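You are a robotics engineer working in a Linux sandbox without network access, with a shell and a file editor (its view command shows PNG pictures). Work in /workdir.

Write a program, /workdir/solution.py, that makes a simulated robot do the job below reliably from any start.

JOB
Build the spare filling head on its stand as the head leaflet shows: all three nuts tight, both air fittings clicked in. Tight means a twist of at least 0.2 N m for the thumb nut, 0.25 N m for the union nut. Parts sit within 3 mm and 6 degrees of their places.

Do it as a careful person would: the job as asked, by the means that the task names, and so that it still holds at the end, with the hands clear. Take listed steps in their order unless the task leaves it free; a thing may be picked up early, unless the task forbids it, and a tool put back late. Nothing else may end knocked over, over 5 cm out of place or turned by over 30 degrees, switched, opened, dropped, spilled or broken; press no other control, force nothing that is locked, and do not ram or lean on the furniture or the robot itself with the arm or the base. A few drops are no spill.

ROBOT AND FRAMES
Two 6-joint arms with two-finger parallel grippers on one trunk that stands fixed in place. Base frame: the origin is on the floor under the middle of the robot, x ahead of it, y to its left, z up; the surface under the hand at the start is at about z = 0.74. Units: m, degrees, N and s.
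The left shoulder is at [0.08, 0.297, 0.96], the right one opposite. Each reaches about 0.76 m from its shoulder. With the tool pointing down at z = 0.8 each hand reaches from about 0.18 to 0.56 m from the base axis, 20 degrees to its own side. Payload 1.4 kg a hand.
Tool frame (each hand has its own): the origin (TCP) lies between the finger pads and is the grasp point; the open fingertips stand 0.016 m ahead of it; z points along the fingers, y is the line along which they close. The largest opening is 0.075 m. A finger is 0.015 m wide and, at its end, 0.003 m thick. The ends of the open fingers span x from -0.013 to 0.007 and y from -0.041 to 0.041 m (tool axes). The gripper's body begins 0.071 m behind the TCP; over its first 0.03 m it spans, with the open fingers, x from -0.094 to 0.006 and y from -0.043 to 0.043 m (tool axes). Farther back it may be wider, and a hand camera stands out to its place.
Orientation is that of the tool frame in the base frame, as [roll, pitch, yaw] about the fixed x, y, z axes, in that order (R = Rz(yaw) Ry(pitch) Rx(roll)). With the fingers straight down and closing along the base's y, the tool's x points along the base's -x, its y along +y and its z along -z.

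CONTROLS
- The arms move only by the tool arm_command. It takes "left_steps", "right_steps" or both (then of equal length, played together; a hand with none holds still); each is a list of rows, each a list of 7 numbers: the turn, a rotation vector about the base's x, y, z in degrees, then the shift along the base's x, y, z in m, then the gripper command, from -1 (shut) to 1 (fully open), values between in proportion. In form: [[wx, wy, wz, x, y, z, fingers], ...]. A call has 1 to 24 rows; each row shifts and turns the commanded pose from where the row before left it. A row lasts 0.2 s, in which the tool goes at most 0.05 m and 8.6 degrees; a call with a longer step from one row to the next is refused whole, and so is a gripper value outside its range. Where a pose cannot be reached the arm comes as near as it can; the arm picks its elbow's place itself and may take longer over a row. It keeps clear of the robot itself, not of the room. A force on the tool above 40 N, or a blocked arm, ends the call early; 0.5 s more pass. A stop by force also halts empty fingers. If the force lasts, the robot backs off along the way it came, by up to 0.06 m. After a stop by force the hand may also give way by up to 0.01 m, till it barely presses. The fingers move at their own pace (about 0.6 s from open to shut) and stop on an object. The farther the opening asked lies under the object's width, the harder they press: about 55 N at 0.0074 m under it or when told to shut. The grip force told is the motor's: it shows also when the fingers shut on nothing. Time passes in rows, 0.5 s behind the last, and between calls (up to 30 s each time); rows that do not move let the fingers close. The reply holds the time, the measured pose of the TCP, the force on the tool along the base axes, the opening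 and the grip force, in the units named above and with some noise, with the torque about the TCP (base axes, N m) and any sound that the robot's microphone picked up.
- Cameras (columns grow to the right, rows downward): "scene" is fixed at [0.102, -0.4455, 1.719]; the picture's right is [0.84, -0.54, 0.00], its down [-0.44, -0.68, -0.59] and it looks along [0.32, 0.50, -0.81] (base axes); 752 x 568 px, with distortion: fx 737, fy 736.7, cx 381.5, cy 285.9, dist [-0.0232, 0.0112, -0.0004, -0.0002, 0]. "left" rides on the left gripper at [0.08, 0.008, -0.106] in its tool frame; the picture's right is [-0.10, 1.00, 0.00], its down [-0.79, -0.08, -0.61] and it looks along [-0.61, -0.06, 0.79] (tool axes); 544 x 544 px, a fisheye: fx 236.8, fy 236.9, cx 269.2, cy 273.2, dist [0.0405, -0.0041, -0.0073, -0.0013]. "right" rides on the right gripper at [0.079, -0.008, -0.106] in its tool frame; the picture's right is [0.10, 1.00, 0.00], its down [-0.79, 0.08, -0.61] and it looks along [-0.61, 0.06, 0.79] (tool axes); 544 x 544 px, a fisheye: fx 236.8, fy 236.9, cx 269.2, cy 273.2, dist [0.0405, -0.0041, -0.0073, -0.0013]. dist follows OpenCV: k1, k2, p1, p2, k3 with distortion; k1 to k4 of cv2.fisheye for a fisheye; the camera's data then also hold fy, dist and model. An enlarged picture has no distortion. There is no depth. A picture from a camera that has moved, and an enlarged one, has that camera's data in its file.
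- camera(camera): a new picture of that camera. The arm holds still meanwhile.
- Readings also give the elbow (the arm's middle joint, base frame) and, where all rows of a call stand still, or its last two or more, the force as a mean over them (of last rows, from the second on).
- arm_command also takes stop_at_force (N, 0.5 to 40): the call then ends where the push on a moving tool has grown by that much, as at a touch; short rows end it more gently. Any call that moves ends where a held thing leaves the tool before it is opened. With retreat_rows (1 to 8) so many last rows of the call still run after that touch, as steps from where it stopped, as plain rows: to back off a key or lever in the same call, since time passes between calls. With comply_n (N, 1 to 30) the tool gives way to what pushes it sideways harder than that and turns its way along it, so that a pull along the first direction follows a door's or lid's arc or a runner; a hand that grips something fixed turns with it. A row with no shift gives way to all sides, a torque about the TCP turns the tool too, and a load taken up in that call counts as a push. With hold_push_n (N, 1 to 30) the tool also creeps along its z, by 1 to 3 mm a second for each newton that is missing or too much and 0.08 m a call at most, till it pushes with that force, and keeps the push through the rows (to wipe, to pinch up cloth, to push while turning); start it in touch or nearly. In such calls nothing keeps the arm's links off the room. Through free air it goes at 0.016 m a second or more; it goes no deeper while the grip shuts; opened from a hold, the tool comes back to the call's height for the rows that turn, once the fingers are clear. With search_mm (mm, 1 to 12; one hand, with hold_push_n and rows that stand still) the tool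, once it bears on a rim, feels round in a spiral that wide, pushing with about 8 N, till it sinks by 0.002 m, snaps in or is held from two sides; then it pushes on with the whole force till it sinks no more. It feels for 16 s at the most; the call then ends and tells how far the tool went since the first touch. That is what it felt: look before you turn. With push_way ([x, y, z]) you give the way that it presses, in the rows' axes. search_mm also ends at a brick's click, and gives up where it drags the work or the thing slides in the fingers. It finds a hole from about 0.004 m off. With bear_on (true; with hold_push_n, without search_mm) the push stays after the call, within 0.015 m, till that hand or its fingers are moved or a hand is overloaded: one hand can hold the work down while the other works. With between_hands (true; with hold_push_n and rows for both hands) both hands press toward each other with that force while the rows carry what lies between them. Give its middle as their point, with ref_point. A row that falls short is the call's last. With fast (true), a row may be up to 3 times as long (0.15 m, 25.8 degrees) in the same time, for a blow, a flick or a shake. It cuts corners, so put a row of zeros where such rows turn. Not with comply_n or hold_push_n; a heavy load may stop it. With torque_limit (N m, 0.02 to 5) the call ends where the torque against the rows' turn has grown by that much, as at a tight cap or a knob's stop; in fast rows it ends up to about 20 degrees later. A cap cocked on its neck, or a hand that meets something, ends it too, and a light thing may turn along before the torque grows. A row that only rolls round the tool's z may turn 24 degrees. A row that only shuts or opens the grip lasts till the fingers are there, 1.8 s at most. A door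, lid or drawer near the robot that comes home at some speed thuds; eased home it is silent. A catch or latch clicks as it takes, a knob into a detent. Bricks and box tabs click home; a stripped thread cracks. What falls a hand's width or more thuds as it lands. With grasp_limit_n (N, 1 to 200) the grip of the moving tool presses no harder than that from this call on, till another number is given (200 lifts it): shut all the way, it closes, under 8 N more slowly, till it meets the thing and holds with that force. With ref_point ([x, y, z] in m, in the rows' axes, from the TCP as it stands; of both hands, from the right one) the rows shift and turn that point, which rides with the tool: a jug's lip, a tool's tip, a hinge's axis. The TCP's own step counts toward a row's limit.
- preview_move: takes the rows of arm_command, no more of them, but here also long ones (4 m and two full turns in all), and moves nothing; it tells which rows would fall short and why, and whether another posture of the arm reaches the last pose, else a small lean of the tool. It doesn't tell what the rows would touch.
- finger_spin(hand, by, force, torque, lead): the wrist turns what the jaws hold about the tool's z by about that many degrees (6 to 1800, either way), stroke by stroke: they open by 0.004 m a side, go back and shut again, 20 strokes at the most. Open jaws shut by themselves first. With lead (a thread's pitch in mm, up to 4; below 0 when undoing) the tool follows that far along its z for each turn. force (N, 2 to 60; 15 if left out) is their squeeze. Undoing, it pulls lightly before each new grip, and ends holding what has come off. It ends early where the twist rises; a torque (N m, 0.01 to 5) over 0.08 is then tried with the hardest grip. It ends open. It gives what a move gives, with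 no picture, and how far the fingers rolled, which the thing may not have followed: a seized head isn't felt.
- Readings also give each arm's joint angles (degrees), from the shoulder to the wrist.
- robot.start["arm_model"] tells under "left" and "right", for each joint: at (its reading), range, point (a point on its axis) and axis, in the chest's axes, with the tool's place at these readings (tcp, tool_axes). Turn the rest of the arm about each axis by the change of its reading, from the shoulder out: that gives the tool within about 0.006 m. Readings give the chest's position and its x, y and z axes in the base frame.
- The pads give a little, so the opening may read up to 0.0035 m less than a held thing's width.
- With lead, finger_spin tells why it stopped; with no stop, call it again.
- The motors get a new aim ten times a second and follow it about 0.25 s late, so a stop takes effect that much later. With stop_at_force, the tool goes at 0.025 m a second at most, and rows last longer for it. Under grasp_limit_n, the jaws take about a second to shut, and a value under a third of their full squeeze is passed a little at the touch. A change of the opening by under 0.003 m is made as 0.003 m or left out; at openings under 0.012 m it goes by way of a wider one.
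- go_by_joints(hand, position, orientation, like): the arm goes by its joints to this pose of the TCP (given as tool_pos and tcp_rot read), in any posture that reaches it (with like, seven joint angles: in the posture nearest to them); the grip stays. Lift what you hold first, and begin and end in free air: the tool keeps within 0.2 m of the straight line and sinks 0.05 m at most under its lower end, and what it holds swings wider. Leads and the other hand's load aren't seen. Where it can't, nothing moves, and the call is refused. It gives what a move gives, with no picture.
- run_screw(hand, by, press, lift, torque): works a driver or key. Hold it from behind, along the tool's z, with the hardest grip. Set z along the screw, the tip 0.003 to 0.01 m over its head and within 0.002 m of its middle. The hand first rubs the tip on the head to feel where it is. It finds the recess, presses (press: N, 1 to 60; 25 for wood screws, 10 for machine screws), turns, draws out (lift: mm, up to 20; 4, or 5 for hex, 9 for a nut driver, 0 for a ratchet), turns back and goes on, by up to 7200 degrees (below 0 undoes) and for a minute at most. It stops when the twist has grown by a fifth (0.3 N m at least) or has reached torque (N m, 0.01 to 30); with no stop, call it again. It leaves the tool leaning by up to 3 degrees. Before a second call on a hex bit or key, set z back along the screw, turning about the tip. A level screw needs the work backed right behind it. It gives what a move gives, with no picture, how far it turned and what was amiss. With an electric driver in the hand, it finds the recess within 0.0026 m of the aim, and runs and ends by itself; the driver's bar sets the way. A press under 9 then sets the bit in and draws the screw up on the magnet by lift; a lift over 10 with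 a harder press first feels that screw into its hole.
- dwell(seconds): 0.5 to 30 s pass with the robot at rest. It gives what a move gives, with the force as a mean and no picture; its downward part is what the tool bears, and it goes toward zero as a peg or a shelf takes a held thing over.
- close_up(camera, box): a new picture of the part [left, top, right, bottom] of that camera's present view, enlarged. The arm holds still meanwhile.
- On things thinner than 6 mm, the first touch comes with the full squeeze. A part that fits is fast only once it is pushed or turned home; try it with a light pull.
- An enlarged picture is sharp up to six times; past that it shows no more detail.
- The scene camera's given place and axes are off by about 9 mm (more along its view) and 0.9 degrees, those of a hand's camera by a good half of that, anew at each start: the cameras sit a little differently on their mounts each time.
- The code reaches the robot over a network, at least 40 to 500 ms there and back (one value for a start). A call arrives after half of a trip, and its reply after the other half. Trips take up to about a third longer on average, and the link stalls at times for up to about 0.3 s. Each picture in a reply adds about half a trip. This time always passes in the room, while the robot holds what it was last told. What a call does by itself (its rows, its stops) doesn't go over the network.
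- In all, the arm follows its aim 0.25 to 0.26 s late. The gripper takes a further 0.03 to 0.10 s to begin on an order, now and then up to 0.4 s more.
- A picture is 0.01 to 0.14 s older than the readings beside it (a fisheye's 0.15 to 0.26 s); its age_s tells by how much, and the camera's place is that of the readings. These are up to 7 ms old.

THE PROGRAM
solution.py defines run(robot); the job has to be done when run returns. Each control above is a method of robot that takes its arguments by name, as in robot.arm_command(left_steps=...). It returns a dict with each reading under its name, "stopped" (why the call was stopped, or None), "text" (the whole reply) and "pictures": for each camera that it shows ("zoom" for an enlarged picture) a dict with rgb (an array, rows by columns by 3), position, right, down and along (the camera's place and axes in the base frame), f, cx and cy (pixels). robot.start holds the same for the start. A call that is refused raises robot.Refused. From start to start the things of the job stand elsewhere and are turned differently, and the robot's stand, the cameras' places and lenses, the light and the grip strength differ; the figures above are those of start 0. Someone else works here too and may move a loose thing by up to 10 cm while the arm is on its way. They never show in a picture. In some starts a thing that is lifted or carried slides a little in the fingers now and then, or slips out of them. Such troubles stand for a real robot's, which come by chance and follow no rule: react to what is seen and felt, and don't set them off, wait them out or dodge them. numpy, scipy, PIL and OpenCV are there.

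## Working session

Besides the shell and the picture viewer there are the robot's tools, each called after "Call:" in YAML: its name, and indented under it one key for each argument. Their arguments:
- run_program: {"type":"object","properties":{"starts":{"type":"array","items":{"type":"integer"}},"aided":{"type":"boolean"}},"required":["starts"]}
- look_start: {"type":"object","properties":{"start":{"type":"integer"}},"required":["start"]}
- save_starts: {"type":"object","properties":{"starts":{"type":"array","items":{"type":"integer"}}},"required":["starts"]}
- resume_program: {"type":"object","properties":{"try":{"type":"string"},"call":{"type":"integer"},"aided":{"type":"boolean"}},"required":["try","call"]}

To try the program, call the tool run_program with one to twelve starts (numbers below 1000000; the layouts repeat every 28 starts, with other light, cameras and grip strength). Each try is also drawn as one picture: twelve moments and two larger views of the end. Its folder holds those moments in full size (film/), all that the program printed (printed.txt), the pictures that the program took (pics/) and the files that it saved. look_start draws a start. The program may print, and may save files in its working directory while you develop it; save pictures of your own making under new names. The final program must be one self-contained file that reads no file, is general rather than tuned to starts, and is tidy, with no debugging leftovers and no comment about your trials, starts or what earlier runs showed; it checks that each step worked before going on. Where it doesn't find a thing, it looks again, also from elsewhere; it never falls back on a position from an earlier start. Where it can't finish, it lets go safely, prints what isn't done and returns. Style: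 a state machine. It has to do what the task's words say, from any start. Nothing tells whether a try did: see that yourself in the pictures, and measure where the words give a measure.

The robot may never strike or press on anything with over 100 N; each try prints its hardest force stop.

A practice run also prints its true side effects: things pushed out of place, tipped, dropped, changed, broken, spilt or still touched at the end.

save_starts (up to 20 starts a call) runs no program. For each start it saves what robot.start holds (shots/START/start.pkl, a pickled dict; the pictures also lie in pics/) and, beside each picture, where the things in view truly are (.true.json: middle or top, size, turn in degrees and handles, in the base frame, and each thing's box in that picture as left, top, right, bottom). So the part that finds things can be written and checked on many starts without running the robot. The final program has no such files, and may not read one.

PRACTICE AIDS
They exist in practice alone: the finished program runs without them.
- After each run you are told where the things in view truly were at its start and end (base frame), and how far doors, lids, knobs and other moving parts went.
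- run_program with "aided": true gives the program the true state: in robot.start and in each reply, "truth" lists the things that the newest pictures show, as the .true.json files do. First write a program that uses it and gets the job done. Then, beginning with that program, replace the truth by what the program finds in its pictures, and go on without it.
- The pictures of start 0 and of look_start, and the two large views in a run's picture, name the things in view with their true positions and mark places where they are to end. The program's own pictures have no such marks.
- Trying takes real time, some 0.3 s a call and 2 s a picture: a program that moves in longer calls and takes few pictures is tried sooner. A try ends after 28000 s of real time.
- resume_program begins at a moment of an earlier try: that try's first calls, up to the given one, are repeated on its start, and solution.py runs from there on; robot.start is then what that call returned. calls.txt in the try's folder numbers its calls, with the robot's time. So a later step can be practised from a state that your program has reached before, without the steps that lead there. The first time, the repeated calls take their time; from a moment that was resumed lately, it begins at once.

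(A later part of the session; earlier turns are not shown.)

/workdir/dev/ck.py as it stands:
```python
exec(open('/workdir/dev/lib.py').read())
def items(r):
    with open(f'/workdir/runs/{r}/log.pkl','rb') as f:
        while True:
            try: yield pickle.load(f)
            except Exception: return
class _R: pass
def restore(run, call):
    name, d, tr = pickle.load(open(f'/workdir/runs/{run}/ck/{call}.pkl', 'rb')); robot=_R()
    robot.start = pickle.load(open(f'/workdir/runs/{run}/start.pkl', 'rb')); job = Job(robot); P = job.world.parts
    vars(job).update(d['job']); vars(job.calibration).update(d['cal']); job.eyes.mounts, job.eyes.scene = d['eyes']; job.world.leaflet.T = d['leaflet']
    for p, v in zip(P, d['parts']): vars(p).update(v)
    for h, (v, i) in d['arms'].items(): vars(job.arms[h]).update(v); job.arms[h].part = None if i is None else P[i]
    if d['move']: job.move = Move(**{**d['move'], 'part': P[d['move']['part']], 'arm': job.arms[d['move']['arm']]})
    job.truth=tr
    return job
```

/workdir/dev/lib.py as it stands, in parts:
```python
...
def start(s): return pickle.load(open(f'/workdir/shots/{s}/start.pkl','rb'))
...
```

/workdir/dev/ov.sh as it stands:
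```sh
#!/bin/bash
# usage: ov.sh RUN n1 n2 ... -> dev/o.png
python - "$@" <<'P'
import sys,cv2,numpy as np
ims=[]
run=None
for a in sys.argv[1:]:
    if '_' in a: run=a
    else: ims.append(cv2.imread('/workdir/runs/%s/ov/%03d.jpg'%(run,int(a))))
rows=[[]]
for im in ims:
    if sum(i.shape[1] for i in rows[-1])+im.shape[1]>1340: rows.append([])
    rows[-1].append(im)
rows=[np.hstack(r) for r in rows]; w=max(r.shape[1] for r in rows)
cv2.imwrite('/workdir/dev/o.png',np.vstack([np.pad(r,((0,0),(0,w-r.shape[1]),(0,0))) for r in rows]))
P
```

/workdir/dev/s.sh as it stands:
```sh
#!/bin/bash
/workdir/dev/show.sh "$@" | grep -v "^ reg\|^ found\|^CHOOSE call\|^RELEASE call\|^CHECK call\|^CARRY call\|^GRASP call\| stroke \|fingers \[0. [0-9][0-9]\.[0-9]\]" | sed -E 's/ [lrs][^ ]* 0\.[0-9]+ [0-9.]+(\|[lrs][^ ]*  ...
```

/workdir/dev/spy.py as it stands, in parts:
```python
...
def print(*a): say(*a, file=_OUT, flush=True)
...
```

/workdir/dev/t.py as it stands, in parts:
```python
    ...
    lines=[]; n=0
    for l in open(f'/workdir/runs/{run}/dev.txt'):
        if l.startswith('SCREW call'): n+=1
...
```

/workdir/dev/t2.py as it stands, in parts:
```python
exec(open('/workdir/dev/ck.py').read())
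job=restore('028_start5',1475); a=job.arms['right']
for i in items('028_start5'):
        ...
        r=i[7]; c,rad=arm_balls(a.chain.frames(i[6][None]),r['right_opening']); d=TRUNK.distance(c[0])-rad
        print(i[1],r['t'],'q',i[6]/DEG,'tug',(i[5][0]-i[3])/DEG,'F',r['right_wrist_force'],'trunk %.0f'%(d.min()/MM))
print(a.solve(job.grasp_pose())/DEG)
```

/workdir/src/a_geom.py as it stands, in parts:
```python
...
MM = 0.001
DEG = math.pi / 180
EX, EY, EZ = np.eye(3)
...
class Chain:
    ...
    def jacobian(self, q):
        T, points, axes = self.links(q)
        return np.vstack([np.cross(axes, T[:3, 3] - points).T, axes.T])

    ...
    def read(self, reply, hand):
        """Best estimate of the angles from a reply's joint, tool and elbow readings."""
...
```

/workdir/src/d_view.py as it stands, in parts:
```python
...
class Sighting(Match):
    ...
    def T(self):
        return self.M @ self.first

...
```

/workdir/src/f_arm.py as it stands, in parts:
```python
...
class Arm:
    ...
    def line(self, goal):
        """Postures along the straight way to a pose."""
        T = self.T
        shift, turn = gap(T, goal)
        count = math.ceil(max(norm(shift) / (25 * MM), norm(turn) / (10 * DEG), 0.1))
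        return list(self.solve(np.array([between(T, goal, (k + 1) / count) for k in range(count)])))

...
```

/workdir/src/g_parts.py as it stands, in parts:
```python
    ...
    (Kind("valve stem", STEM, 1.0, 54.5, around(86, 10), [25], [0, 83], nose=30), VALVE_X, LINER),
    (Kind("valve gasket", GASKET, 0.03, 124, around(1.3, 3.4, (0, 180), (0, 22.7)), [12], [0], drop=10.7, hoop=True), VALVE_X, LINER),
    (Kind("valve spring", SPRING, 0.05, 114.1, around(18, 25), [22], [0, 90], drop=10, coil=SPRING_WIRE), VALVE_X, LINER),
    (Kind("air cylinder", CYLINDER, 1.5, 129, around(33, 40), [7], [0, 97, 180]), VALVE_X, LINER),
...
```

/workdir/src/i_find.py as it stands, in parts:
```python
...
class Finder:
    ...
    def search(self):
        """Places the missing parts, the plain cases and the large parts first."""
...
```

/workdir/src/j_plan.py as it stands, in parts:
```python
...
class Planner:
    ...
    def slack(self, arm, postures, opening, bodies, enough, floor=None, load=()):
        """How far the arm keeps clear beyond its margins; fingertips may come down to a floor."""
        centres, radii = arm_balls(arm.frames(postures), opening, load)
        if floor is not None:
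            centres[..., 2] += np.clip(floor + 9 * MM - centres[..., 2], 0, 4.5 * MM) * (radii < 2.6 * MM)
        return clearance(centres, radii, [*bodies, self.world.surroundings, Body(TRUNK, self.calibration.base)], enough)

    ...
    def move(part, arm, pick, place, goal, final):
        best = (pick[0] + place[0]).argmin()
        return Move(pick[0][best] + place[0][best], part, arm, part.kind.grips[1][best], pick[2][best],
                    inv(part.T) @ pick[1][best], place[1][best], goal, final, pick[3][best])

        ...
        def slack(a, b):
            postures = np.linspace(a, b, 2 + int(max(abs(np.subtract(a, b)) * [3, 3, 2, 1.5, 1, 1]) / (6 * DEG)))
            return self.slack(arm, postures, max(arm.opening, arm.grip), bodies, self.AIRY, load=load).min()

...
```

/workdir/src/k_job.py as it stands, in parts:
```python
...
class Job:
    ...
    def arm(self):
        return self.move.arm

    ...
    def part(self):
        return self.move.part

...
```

```bash
cd /workdir && cat dev/plot.py | head -30; cat > dev/drift.py <<'EOF'
exec(open('/workdir/dev/ck.py').read())
P=[]
for run,h in (('028_start3','left'),('028_start5','left'),('028_start5','right')):
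    job=restore(run,0); D=[]; a=job.arms[h]
    for i in items(run):
        if i[0]=='send' and i[2]==h and not i[8] and i[1]!='stroke':
            r=i[7]; J=a.chain.jacobian(i[6]); tau=J.T@np.r_[r[h+'_wrist_force'],r[h+'_moment']]
            D.append([r['t'],*((i[5][-1]-a.slack(i[6]))+tau/a.STIFFNESS)/DEG])
    A=np.array(D)
    for j in (1,2,3):
        im=np.full((200,420,3),255,np.uint8); cv2.line(im,(0,100),(420,100),(0,0,0))
        for y in (-2,-1,1,2): cv2.line(im,(0,100-30*y),(420,100-30*y),(220,220,220))
        for t,v in A[:,[0,1+j]]: cv2.circle(im,(int(t/2800*420),int(100-30*v)),1,(200,0,0),-1)
        cv2.putText(im,f'{run} {h} q{j}',(5,12),0,0.4,(0,0,0)); P.append(im)
cv2.imwrite('/workdir/dev/o.png',np.vstack([np.hstack(P[k:k+3]) for k in (0,3,6)]))
EOF
python dev/drift.py
```

```text
import numpy as np, cv2
COL=[(200,0,0),(0,140,0),(0,0,220),(200,120,0),(150,0,150),(0,150,150),(90,90,90)]
def panel(series,title='',w=420,h=260,line=True):
    im=np.full((h,w,3),255,np.uint8)
    xs=np.concatenate([np.asarray(s[0],float) for s in series]);ys=np.concatenate([np.asarray(s[1],float) for s in series])
    x0,x1,y0,y1=xs.min(),xs.max()+1e-9,ys.min(),ys.max()+1e-9
    f=lambda x,y:(int(45+(x-x0)/(x1-x0)*(w-55)),int(h-20-(y-y0)/(y1-y0)*(h-40)))
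    for t in np.linspace(0,1,5):
        y=y0+t*(y1-y0);x=x0+t*(x1-x0)
        cv2.line(im,f(x0,y),f(x1,y),(225,)*3);cv2.putText(im,f'{y:.3g}',(0,f(x0,y)[1]+4),0,0.36,(0,0,0))
        cv2.line(im,f(x,y0),f(x,y1),(225,)*3);cv2.putText(im,f'{x:.3g}',(f(x,y0)[0]-16,h-5),0,0.36,(0,0,0))
    for k,s in enumerate(series):
        P=[f(x,y) for x,y in zip(s[0],s[1])]
        if line: cv2.polylines(im,[np.array(P)],False,COL[k%7],1,cv2.LINE_AA)
        for p in P: cv2.circle(im,p,1 if line else 2,COL[k%7],-1)
    cv2.putText(im,title,(50,13),0,0.45,(0,0,0))
    return im
def grid(ims,cols,path=None):
    h=max(i.shape[0] for i in ims);w=max(i.shape[1] for i in ims)
    rows=(len(ims)+cols-1)//cols
    out=np.zeros((rows*h,cols*w,3),np.uint8)
    for k,i in enumerate(ims):
        if i.ndim==2: i=np.dstack([i]*3)
        out[k//cols*h:k//cols*h+i.shape[0],k%cols*w:k%cols*w+i.shape[1]]=i
    if path: cv2.imwrite(path,out[...,::-1])
    return out
```

View /workdir/dev/o.png

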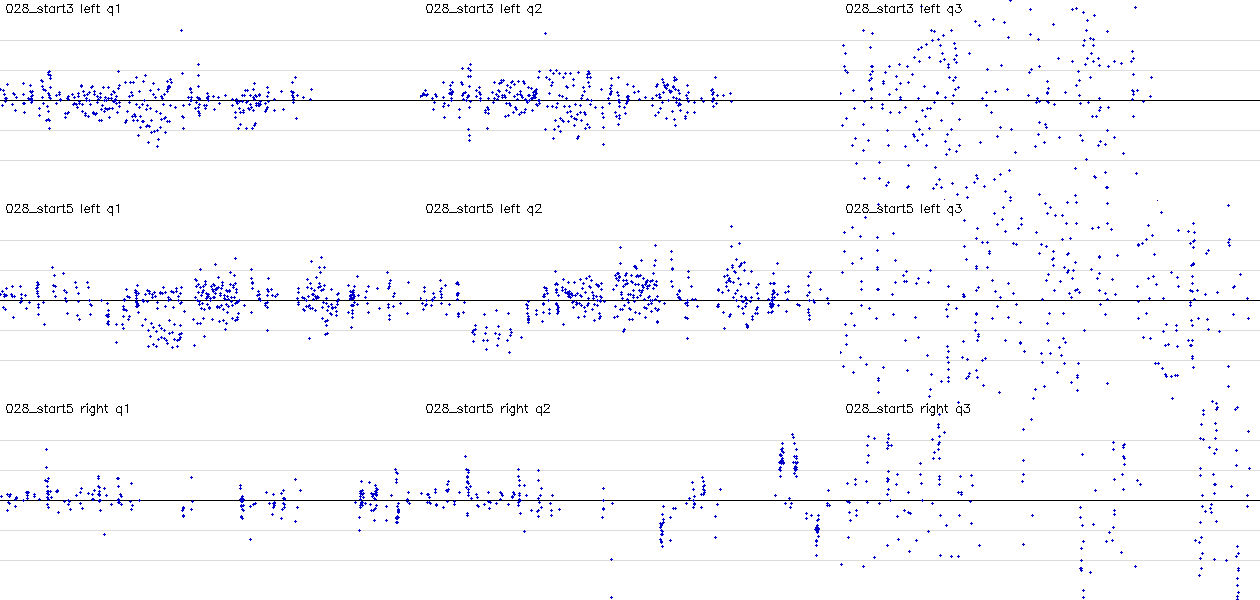

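```bash
cd /workdir && cat > dev/t2.py <<'EOF'
exec(open('/workdir/dev/ck.py').read())
import re
for name in ('valve spring','valve gasket'):
  for s in (3,5,10,12,15,18,19):
    run=f'028_start{s}'; txt=open(f'/workdir/runs/{run}/dev.txt').read(); txt=txt[re.search('REACH call.*'+name,txt).start():]
    c0=int(re.search(r'RELEASE call (\d+)',txt).group(1)); txt=txt[txt.index('RELEASE call'):]
    while True:
        j0=restore(run,c0)
        if j0.move.final: break
        txt=txt[10:]; c0=int(re.search(r'RELEASE call (\d+)',txt).group(1)); txt=txt[txt.index('RELEASE call'):]
    c1=int(re.search(r'CHOOSE call (\d+)',txt).group(1)); j1=restore(run,c1)
    e=np.array(re.search(r'checked.*true-est \[(.*?)\]',txt).group(1).split(),float)
    y=j0.arm.T[:3,1]; x=np.cross(y,-EZ); d=(j1.part.T-j0.part.T)[:3,3]/MM
    print(name,s,'moved along x %.1f y %.1f z %.1f'%(d@x,d@y,d[2]),'vs drawn: est',(j1.part.T-j1.part.drawn)[:2,3]/MM,'true',(j1.part.T-j1.part.drawn)[:2,3]/MM+e[:2],'seat',(j1.part.seat-j1.part.drawn)[:2,3]/MM)
EOF
python dev/t2.py; cat dev/exp5.py dev/exp3.py
```

```text
valve spring 3 moved along x -151.0 y -109.4 z -123.4 vs drawn: est [170.1   78.01] true [169.9   77.31] seat [ 1.32 -1.05]
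valve spring 5 moved along x 346.0 y -154.5 z -123.0 vs drawn: est [ 351.33 -145.31] true [ 351.93 -145.41] seat [ 0.16 -0.47]
valve spring 10 moved along x 91.6 y -253.4 z -124.3 vs drawn: est [264.68  45.69] true [265.88  45.29] seat [-0.51  0.28]
valve spring 12 moved along x -90.5 y -32.4 z -122.5 vs drawn: est [-40.56  86.72] true [-39.76  85.92] seat [-0.26 -0.29]
valve spring 15 moved along x 174.3 y -202.2 z -125.1 vs drawn: est [263.24 -44.86] true [263.44 -45.36] seat [ 0.68 -0.56]
valve spring 18 moved along x 98.4 y -272.9 z -121.9 vs drawn: est [284.36  55.02] true [284.56  54.62] seat [0.45 0.97]
valve spring 19 moved along x -28.6 y -141.5 z -124.5 vs drawn: est [135.48 -46.29] true [136.28 -47.29] seat [-0.56 -0.16]
valve gasket 3 moved along x 54.2 y -98.7 z -136.2 vs drawn: est [ 83.86 -80.32] true [ 84.06 -80.12] seat [ 1.32 -1.05]
valve gasket 5 moved along x -98.5 y -303.2 z -134.7 vs drawn: est [311.3  -68.94] true [312.2  -69.04] seat [ 0.16 -0.47]
valve gasket 10 moved along x 255.1 y -225.9 z -134.9 vs drawn: est [ 326.25 -106.16] true [ 326.95 -106.86] seat [-0.51  0.28]
valve gasket 12 moved along x -223.8 y -273.3 z -134.9 vs drawn: est [325.2  140.36] true [326.2  139.76] seat [-0.26 -0.29]
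valve gasket 15 moved along x -60.2 y -294.8 z -134.7 vs drawn: est [226.9  198.87] true [227.4  198.77] seat [ 0.68 -0.56]
valve gasket 18 moved along x 1.0 y -0.1 z -5.8 vs drawn: est [0.25 0.93] true [0.55 0.63] seat [0.45 0.97]
valve gasket 19 moved along x 23.9 y -182.4 z -136.0 vs drawn: est [ 143.49 -114.32] true [ 143.89 -114.92] seat [-0.56 -0.16]
def _gask():
    t = [t for t in _things() if 'gasket' in t['name']]
    return t and (t[0]['centre'], t[0]['size'], t[0]['tilt'])
def _choose(self):
    part = self.world.parts[9]; kind = part.kind
    odd = self.robot.start['left_tool_pos'][0] != 0.3025
    trials = [('f', -6, 1), ('f', -6, 3), ('f', -3, 2), ('f', -3, 8), ('f', -3, 20)] if not odd else [('w', -3, 15), ('w', -1.5, 15), ('w', 0, 15), ('w', 1.5, 15), ('w', -1.5, 200), ('w', -1.5, 5), ('w', 0, 200)]
    for mode, height, squash in trials:
        kind.__dict__.pop('grips', None)
        kind.pinches = [(np.array([0, 0, height]) * MM, 0, 49 * MM, 0)] if mode != 'w' else [(np.array([0, 22.7, height]) * MM, 0, 3.4 * MM, 0)]
        bodies = self.world.bodies(part); arm = self.arms['right']
        pick = self.planner.holds(arm, part, part.T, HOVER, bodies)
        self.move = move = self.planner.move(part, arm, pick, pick, part.T, False)
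        self.reach()
        T = self.grasp_pose()
        arm.glide(arm.line(shifted(T, EZ * 1.5 * MM)), 0.25)
        arm.settle(T, PAD, across=1.5 * MM)
        self.eye_on(arm, part, np.diag([1.5 * MM] * 3 + [0.3 * DEG] * 3))
        T = self.grasp_pose(); arm.settle(T, PAD, across=1.2 * MM)
        if mode == 'a': arm.fingers((49 - squash) * MM)
        elif mode == 'f': arm.fingers(0, squash)
        else: arm.fingers(0, squash)
        origin = part.T; arm.carry(part); res = []
        try:
            for k in range(3):
                arm.relax(); res.append('%.1f/%.1f' % (arm.opening / MM, arm.reply['right_grasp_force']))
            self.shift(arm, EZ * HOVER, 0.25)
            res.append('up %.1f/%.1f' % (arm.opening / MM, arm.reply['right_grasp_force']))
            ok = self.eye_on(arm, part, np.diag([2 * MM] * 3 + [3 * DEG] * 3)); res.append(_gask())
            if ok:
                arm.carry(part); h0 = arm.hold; q = arm.q
                arm.glide([arm.solve(shifted(arm.T, EZ * .1)), arm.solve(shifted(arm.T, EZ * .1)) + [.3, 0, 0, 0, 0, .5], arm.solve(shifted(arm.T, EZ * .1)), q], 0.8)
                self.eye_on(arm, part, np.diag([2 * MM] * 3 + [3 * DEG] * 3)); res.append(_gask()); arm.carry(part)
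                res.append((gap(h0, arm.hold)[0] / MM, gap(h0, arm.hold)[1] / DEG))
                arm.glide(arm.line(self.tool_for(origin, MM)), 0.25)
        except Stop as e: res.append(str(e))
        say(mode, height, squash, *res)
        arm.carry(None); arm.fingers(move.width + 12 * MM); self.shift(arm, EZ * HOVER, 0.25)
        part.T = origin; self.eye_on(arm, part, np.diag([4 * MM] * 2 + [MM] + [DEG] * 3))
    return State.END
Job.choose = _choose
Job.LOOKOUTS = Job.LOOKOUTS[4:]
_sv = Job.survey
def _survey(self):
    for target in (None, *self.LOOKOUTS):
        views = self.sight_from_above() if target is None else self.sight_of(target)
        if views: self.finder.chart(views)
    self.finder.search({}); self.finder.charts = []
    return State.CHOOSE
Job.survey = _survey
@spy(Job, 'choose')
def _(orig, self):
    P = self.world.parts; keep = list(P); order = [0, 1, 3, 14, 15, 13]
    nxt = next((keep[i] for i in order if not keep[i].seated), None)
    for p in P: p.done = p is not nxt
    return orig(self)
Job.MOST_TROUBLES = 5
```

```bash
cd /workdir && sed -i 's/j1=restore(run,c1)/j1=restore(run,c1); j1.move.part=j1.world.parts[j0.world.parts.index(j0.part)]/' dev/t2.py && python dev/t2.py
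```

```text
valve spring 3 moved along x 0.7 y -2.4 z -9.6 vs drawn: est [ 3.19 -2.32] true [ 2.99 -3.02] seat [ 1.32 -1.05]
valve spring 5 moved along x -2.7 y -1.3 z -9.3 vs drawn: est [-0.43  2.16] true [0.17 2.06] seat [ 0.16 -0.47]
valve spring 10 moved along x 2.1 y -0.7 z -10.3 vs drawn: est [ 0.89 -0.73] true [ 2.09 -1.13] seat [-0.51  0.28]
valve spring 12 moved along x 0.1 y -0.4 z -9.0 vs drawn: est [ 0.29 -0.28] true [ 1.09 -1.08] seat [-0.26 -0.29]
valve spring 15 moved along x 1.6 y 1.2 z -11.2 vs drawn: est [-0.15 -2.31] true [ 0.05 -2.81] seat [ 0.68 -0.56]
valve spring 18 moved along x 0.2 y 0.8 z -7.9 vs drawn: est [-0.09  0.29] true [ 0.11 -0.11] seat [0.45 0.97]
valve spring 19 moved along x -2.3 y 0.4 z -10.6 vs drawn: est [0.17 2.07] true [0.97 1.07] seat [-0.56 -0.16]
valve gasket 3 moved along x 0.3 y -0.2 z -12.6 vs drawn: est [ 1.77 -1.19] true [ 1.97 -0.99] seat [ 1.32 -1.05]
valve gasket 5 moved along x 0.2 y -0.4 z -11.0 vs drawn: est [ 0.06 -0.87] true [ 0.96 -0.97] seat [ 0.16 -0.47]
valve gasket 10 moved along x -0.3 y 0.2 z -11.4 vs drawn: est [-0.69  0.66] true [ 0.01 -0.04] seat [-0.51  0.28]
valve gasket 12 moved along x -0.1 y 0.2 z -11.6 vs drawn: est [ 0.06 -0.37] true [ 1.06 -0.97] seat [-0.26 -0.29]
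valve gasket 15 moved along x -0.1 y -0.1 z -11.0 vs drawn: est [ 0.47 -0.89] true [ 0.97 -0.99] seat [ 0.68 -0.56]
valve gasket 18 moved along x 1.0 y -0.1 z -5.8 vs drawn: est [0.25 0.93] true [0.55 0.63] seat [0.45 0.97]
valve gasket 19 moved along x -0.3 y -0.8 z -12.1 vs drawn: est [-0.4  -0.36] true [ 0.   -0.96] seat [-0.56 -0.16]
```

```bash
cd /workdir && dev/ov.sh 028_start18 64 66 72; sed -n '/^class Match/,$p' src/d_view.py
```

```text
class Match:
    """Finds the rigid motion M of some bodies that lays their edges on those in some views."""

    def __init__(self, views, bodies, others=(), about=None, spacing=5):
        self.views, self.bodies, self.others, self.spacing = views, bodies, others, spacing
        self.about = bodies[0].middle if about is None else about
        self.twist, self.information = np.zeros(6), np.zeros((6, 6))
        self.score = self.support = self.credit = 0.0
        self.collect()

    @property
    def M(self):
        return motion(self.twist, self.about)

    def collect(self):
        now = [Body(body.shape, self.M @ body.T) for body in self.bodies]
        around = now + [body for body in self.others if body not in self.bodies]
        self.samples = []
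        for view in self.views:
            rows = [(view.edges(body, around, self.spacing), was.T) for body, was in zip(now, self.bodies)]
            rows = np.vstack([np.hstack([apply(T, s[:, :3]), s[:, 3:] @ T[:3, :3].T]) for s, T in rows])
            if len(rows) >= 8:
                self.samples.append((view, rows))
        self.count = sum(len(rows) for _, rows in self.samples)

    def search(self, ranges, grain=3.0):
        """Tries a grid of motions within the ranges (one twist a row) and takes the best."""
        if not self.samples:
            return self
        drawn = [(view, *view.draw(self.M, rows[::len(rows) // 400 + 1])) for view, rows in self.samples]
        rates = [pixel_rates(view, points, self.about + self.twist[:3]) @ ranges.T for view, points, _, _ in drawn]
        spans = np.array([np.sqrt((rate ** 2).sum(1).mean(0)) for rate in rates])
        counts = np.maximum(spans.max(0) / grain, 0.5)
        counts = np.ceil(counts * min(1, (4000 / np.prod(2 * counts + 1)) ** (1 / len(counts)))).astype(int)
        grid = np.stack(np.meshgrid(*[np.linspace(-1, 1, 2 * n + 1) for n in counts]), -1).reshape(-1, len(counts))
        total = -0.03 * (grid ** 2).mean(1)
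        for (view, _, pixels, normals), rate, span in zip(drawn, rates, spans):
            shrink = max(1, round((span / counts).max() / 1.7))
            field = cv2.GaussianBlur(edge_field(view.tone, shrink), (0, 0), 0.7)
            tried = pixels + (grid @ rate.reshape(-1, len(counts)).T).reshape(len(grid), -1, 2)
            found = sample(field, (tried + 0.5) / shrink - 0.5).reshape(len(grid), -1)
            total = total + found @ doubled(normals).ravel() / sum(len(row[2]) for row in drawn)
        self.twist = self.twist + grid[total.argmax()] @ ranges
        self.score = total.max()
        self.collect()
        return self

    def refine(self, spread, reaches=(5, 3, 2, 1.5)):
        """Least squares from here, the motion being expected within spread (one twist a row)."""
        for reach in reaches if self.samples else ():
            rates, misses, weights = [], [], []
            for view, rows in self.samples:
                points, pixels, normals = view.draw(self.M, rows)
                noise = math.hypot(1, 0.25 * MM / view.pixel_size(points.mean(0)))
                miss, weight = view.nearest_edges(pixels, normals, reach * math.sqrt(noise))
                rate = pixel_rates(view, points, self.about + self.twist[:3])
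                rates.append(np.einsum("ni,nij->nj", normals, rate) / noise)
                misses.append(miss / noise)
                weights.append(weight)
            rates, misses, weights = np.vstack(rates), np.concatenate(misses), np.concatenate(weights)
            wanted, A = misses + rates @ self.twist, rates @ spread.T
            for scale in (reach / 2, reach / 3, reach / 4):
                trust = weights / (1 + ((wanted - rates @ self.twist) / scale) ** 2)
                normal = (A.T * trust) @ A + np.eye(len(spread))
                self.twist = np.linalg.solve(normal, (A.T * trust) @ wanted) @ spread
            self.information = (rates.T * trust) @ rates
            self.support = self.credit = float(np.mean(weights * (abs(wanted - rates @ self.twist) < 0.7)))
        return self

    def fit(self, spread, hops=4):
        """Searches the ways within spread that show most in the views, refines, and hops to better fits nearby."""
        if not self.samples:
            return self
        drawn = [(view, *view.draw(self.M, rows)) for view, rows in self.samples]
        A = np.vstack([np.einsum("ni,nij->nj", normals, pixel_rates(view, points, self.about))
                       for view, points, _, normals in drawn]) @ spread.T
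        _, sizes, ways = (part[:6] for part in np.linalg.svd(A / math.sqrt(len(A)), full_matrices=False))
        if sizes[0] > 1.5:
            self.search(3 * ways[:3] @ spread, grain=2.0)
        if sizes[0] > 5:
            self.search((ways * np.minimum(3, max(4, sizes[0] / 2) / sizes)[:, None])[:4] @ spread, grain=1.5)

        def merit(match):
            return match.credit - 0.001 * norm(match.twist @ np.linalg.pinv(spread)) ** 2

        best, idle = self.refine(2 * spread, (5, 4, 3, 2, 1.5)), 0
        while idle < hops * (1 if best.support > 0.48 else 3) and best.support < 0.62:
            other = copy.copy(best)
            stride = np.minimum(1.5, RANDOM.uniform(1.5, 5) / sizes)
            other.twist = best.twist * (idle % 3 != 1) + RANDOM.normal(size=len(sizes)) * stride @ ways @ spread
            other.refine(2 * spread, (12, 8, 5, 3, 2, 1.5))
            idle = 0 if merit(other) > merit(best) + 0.01 else idle + 1
            best = max(best, other, key=merit)
        return best


class Sighting(Match):
    """A match of one part, which its colours have to bear out too."""

    def __init__(self, views, part, others):
        super().__init__(views, [part], others)
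        self.first, self.judges = part.T, [PALETTE.judge(view, part, others) for view, _ in self.samples]

    @property
    def T(self):
        return self.M @ self.first

    def refine(self, spread, reaches):
        super().refine(spread, reaches)
        self.credit += 0.4 * np.mean([judge(self.T) for judge in self.judges])
        return self
```

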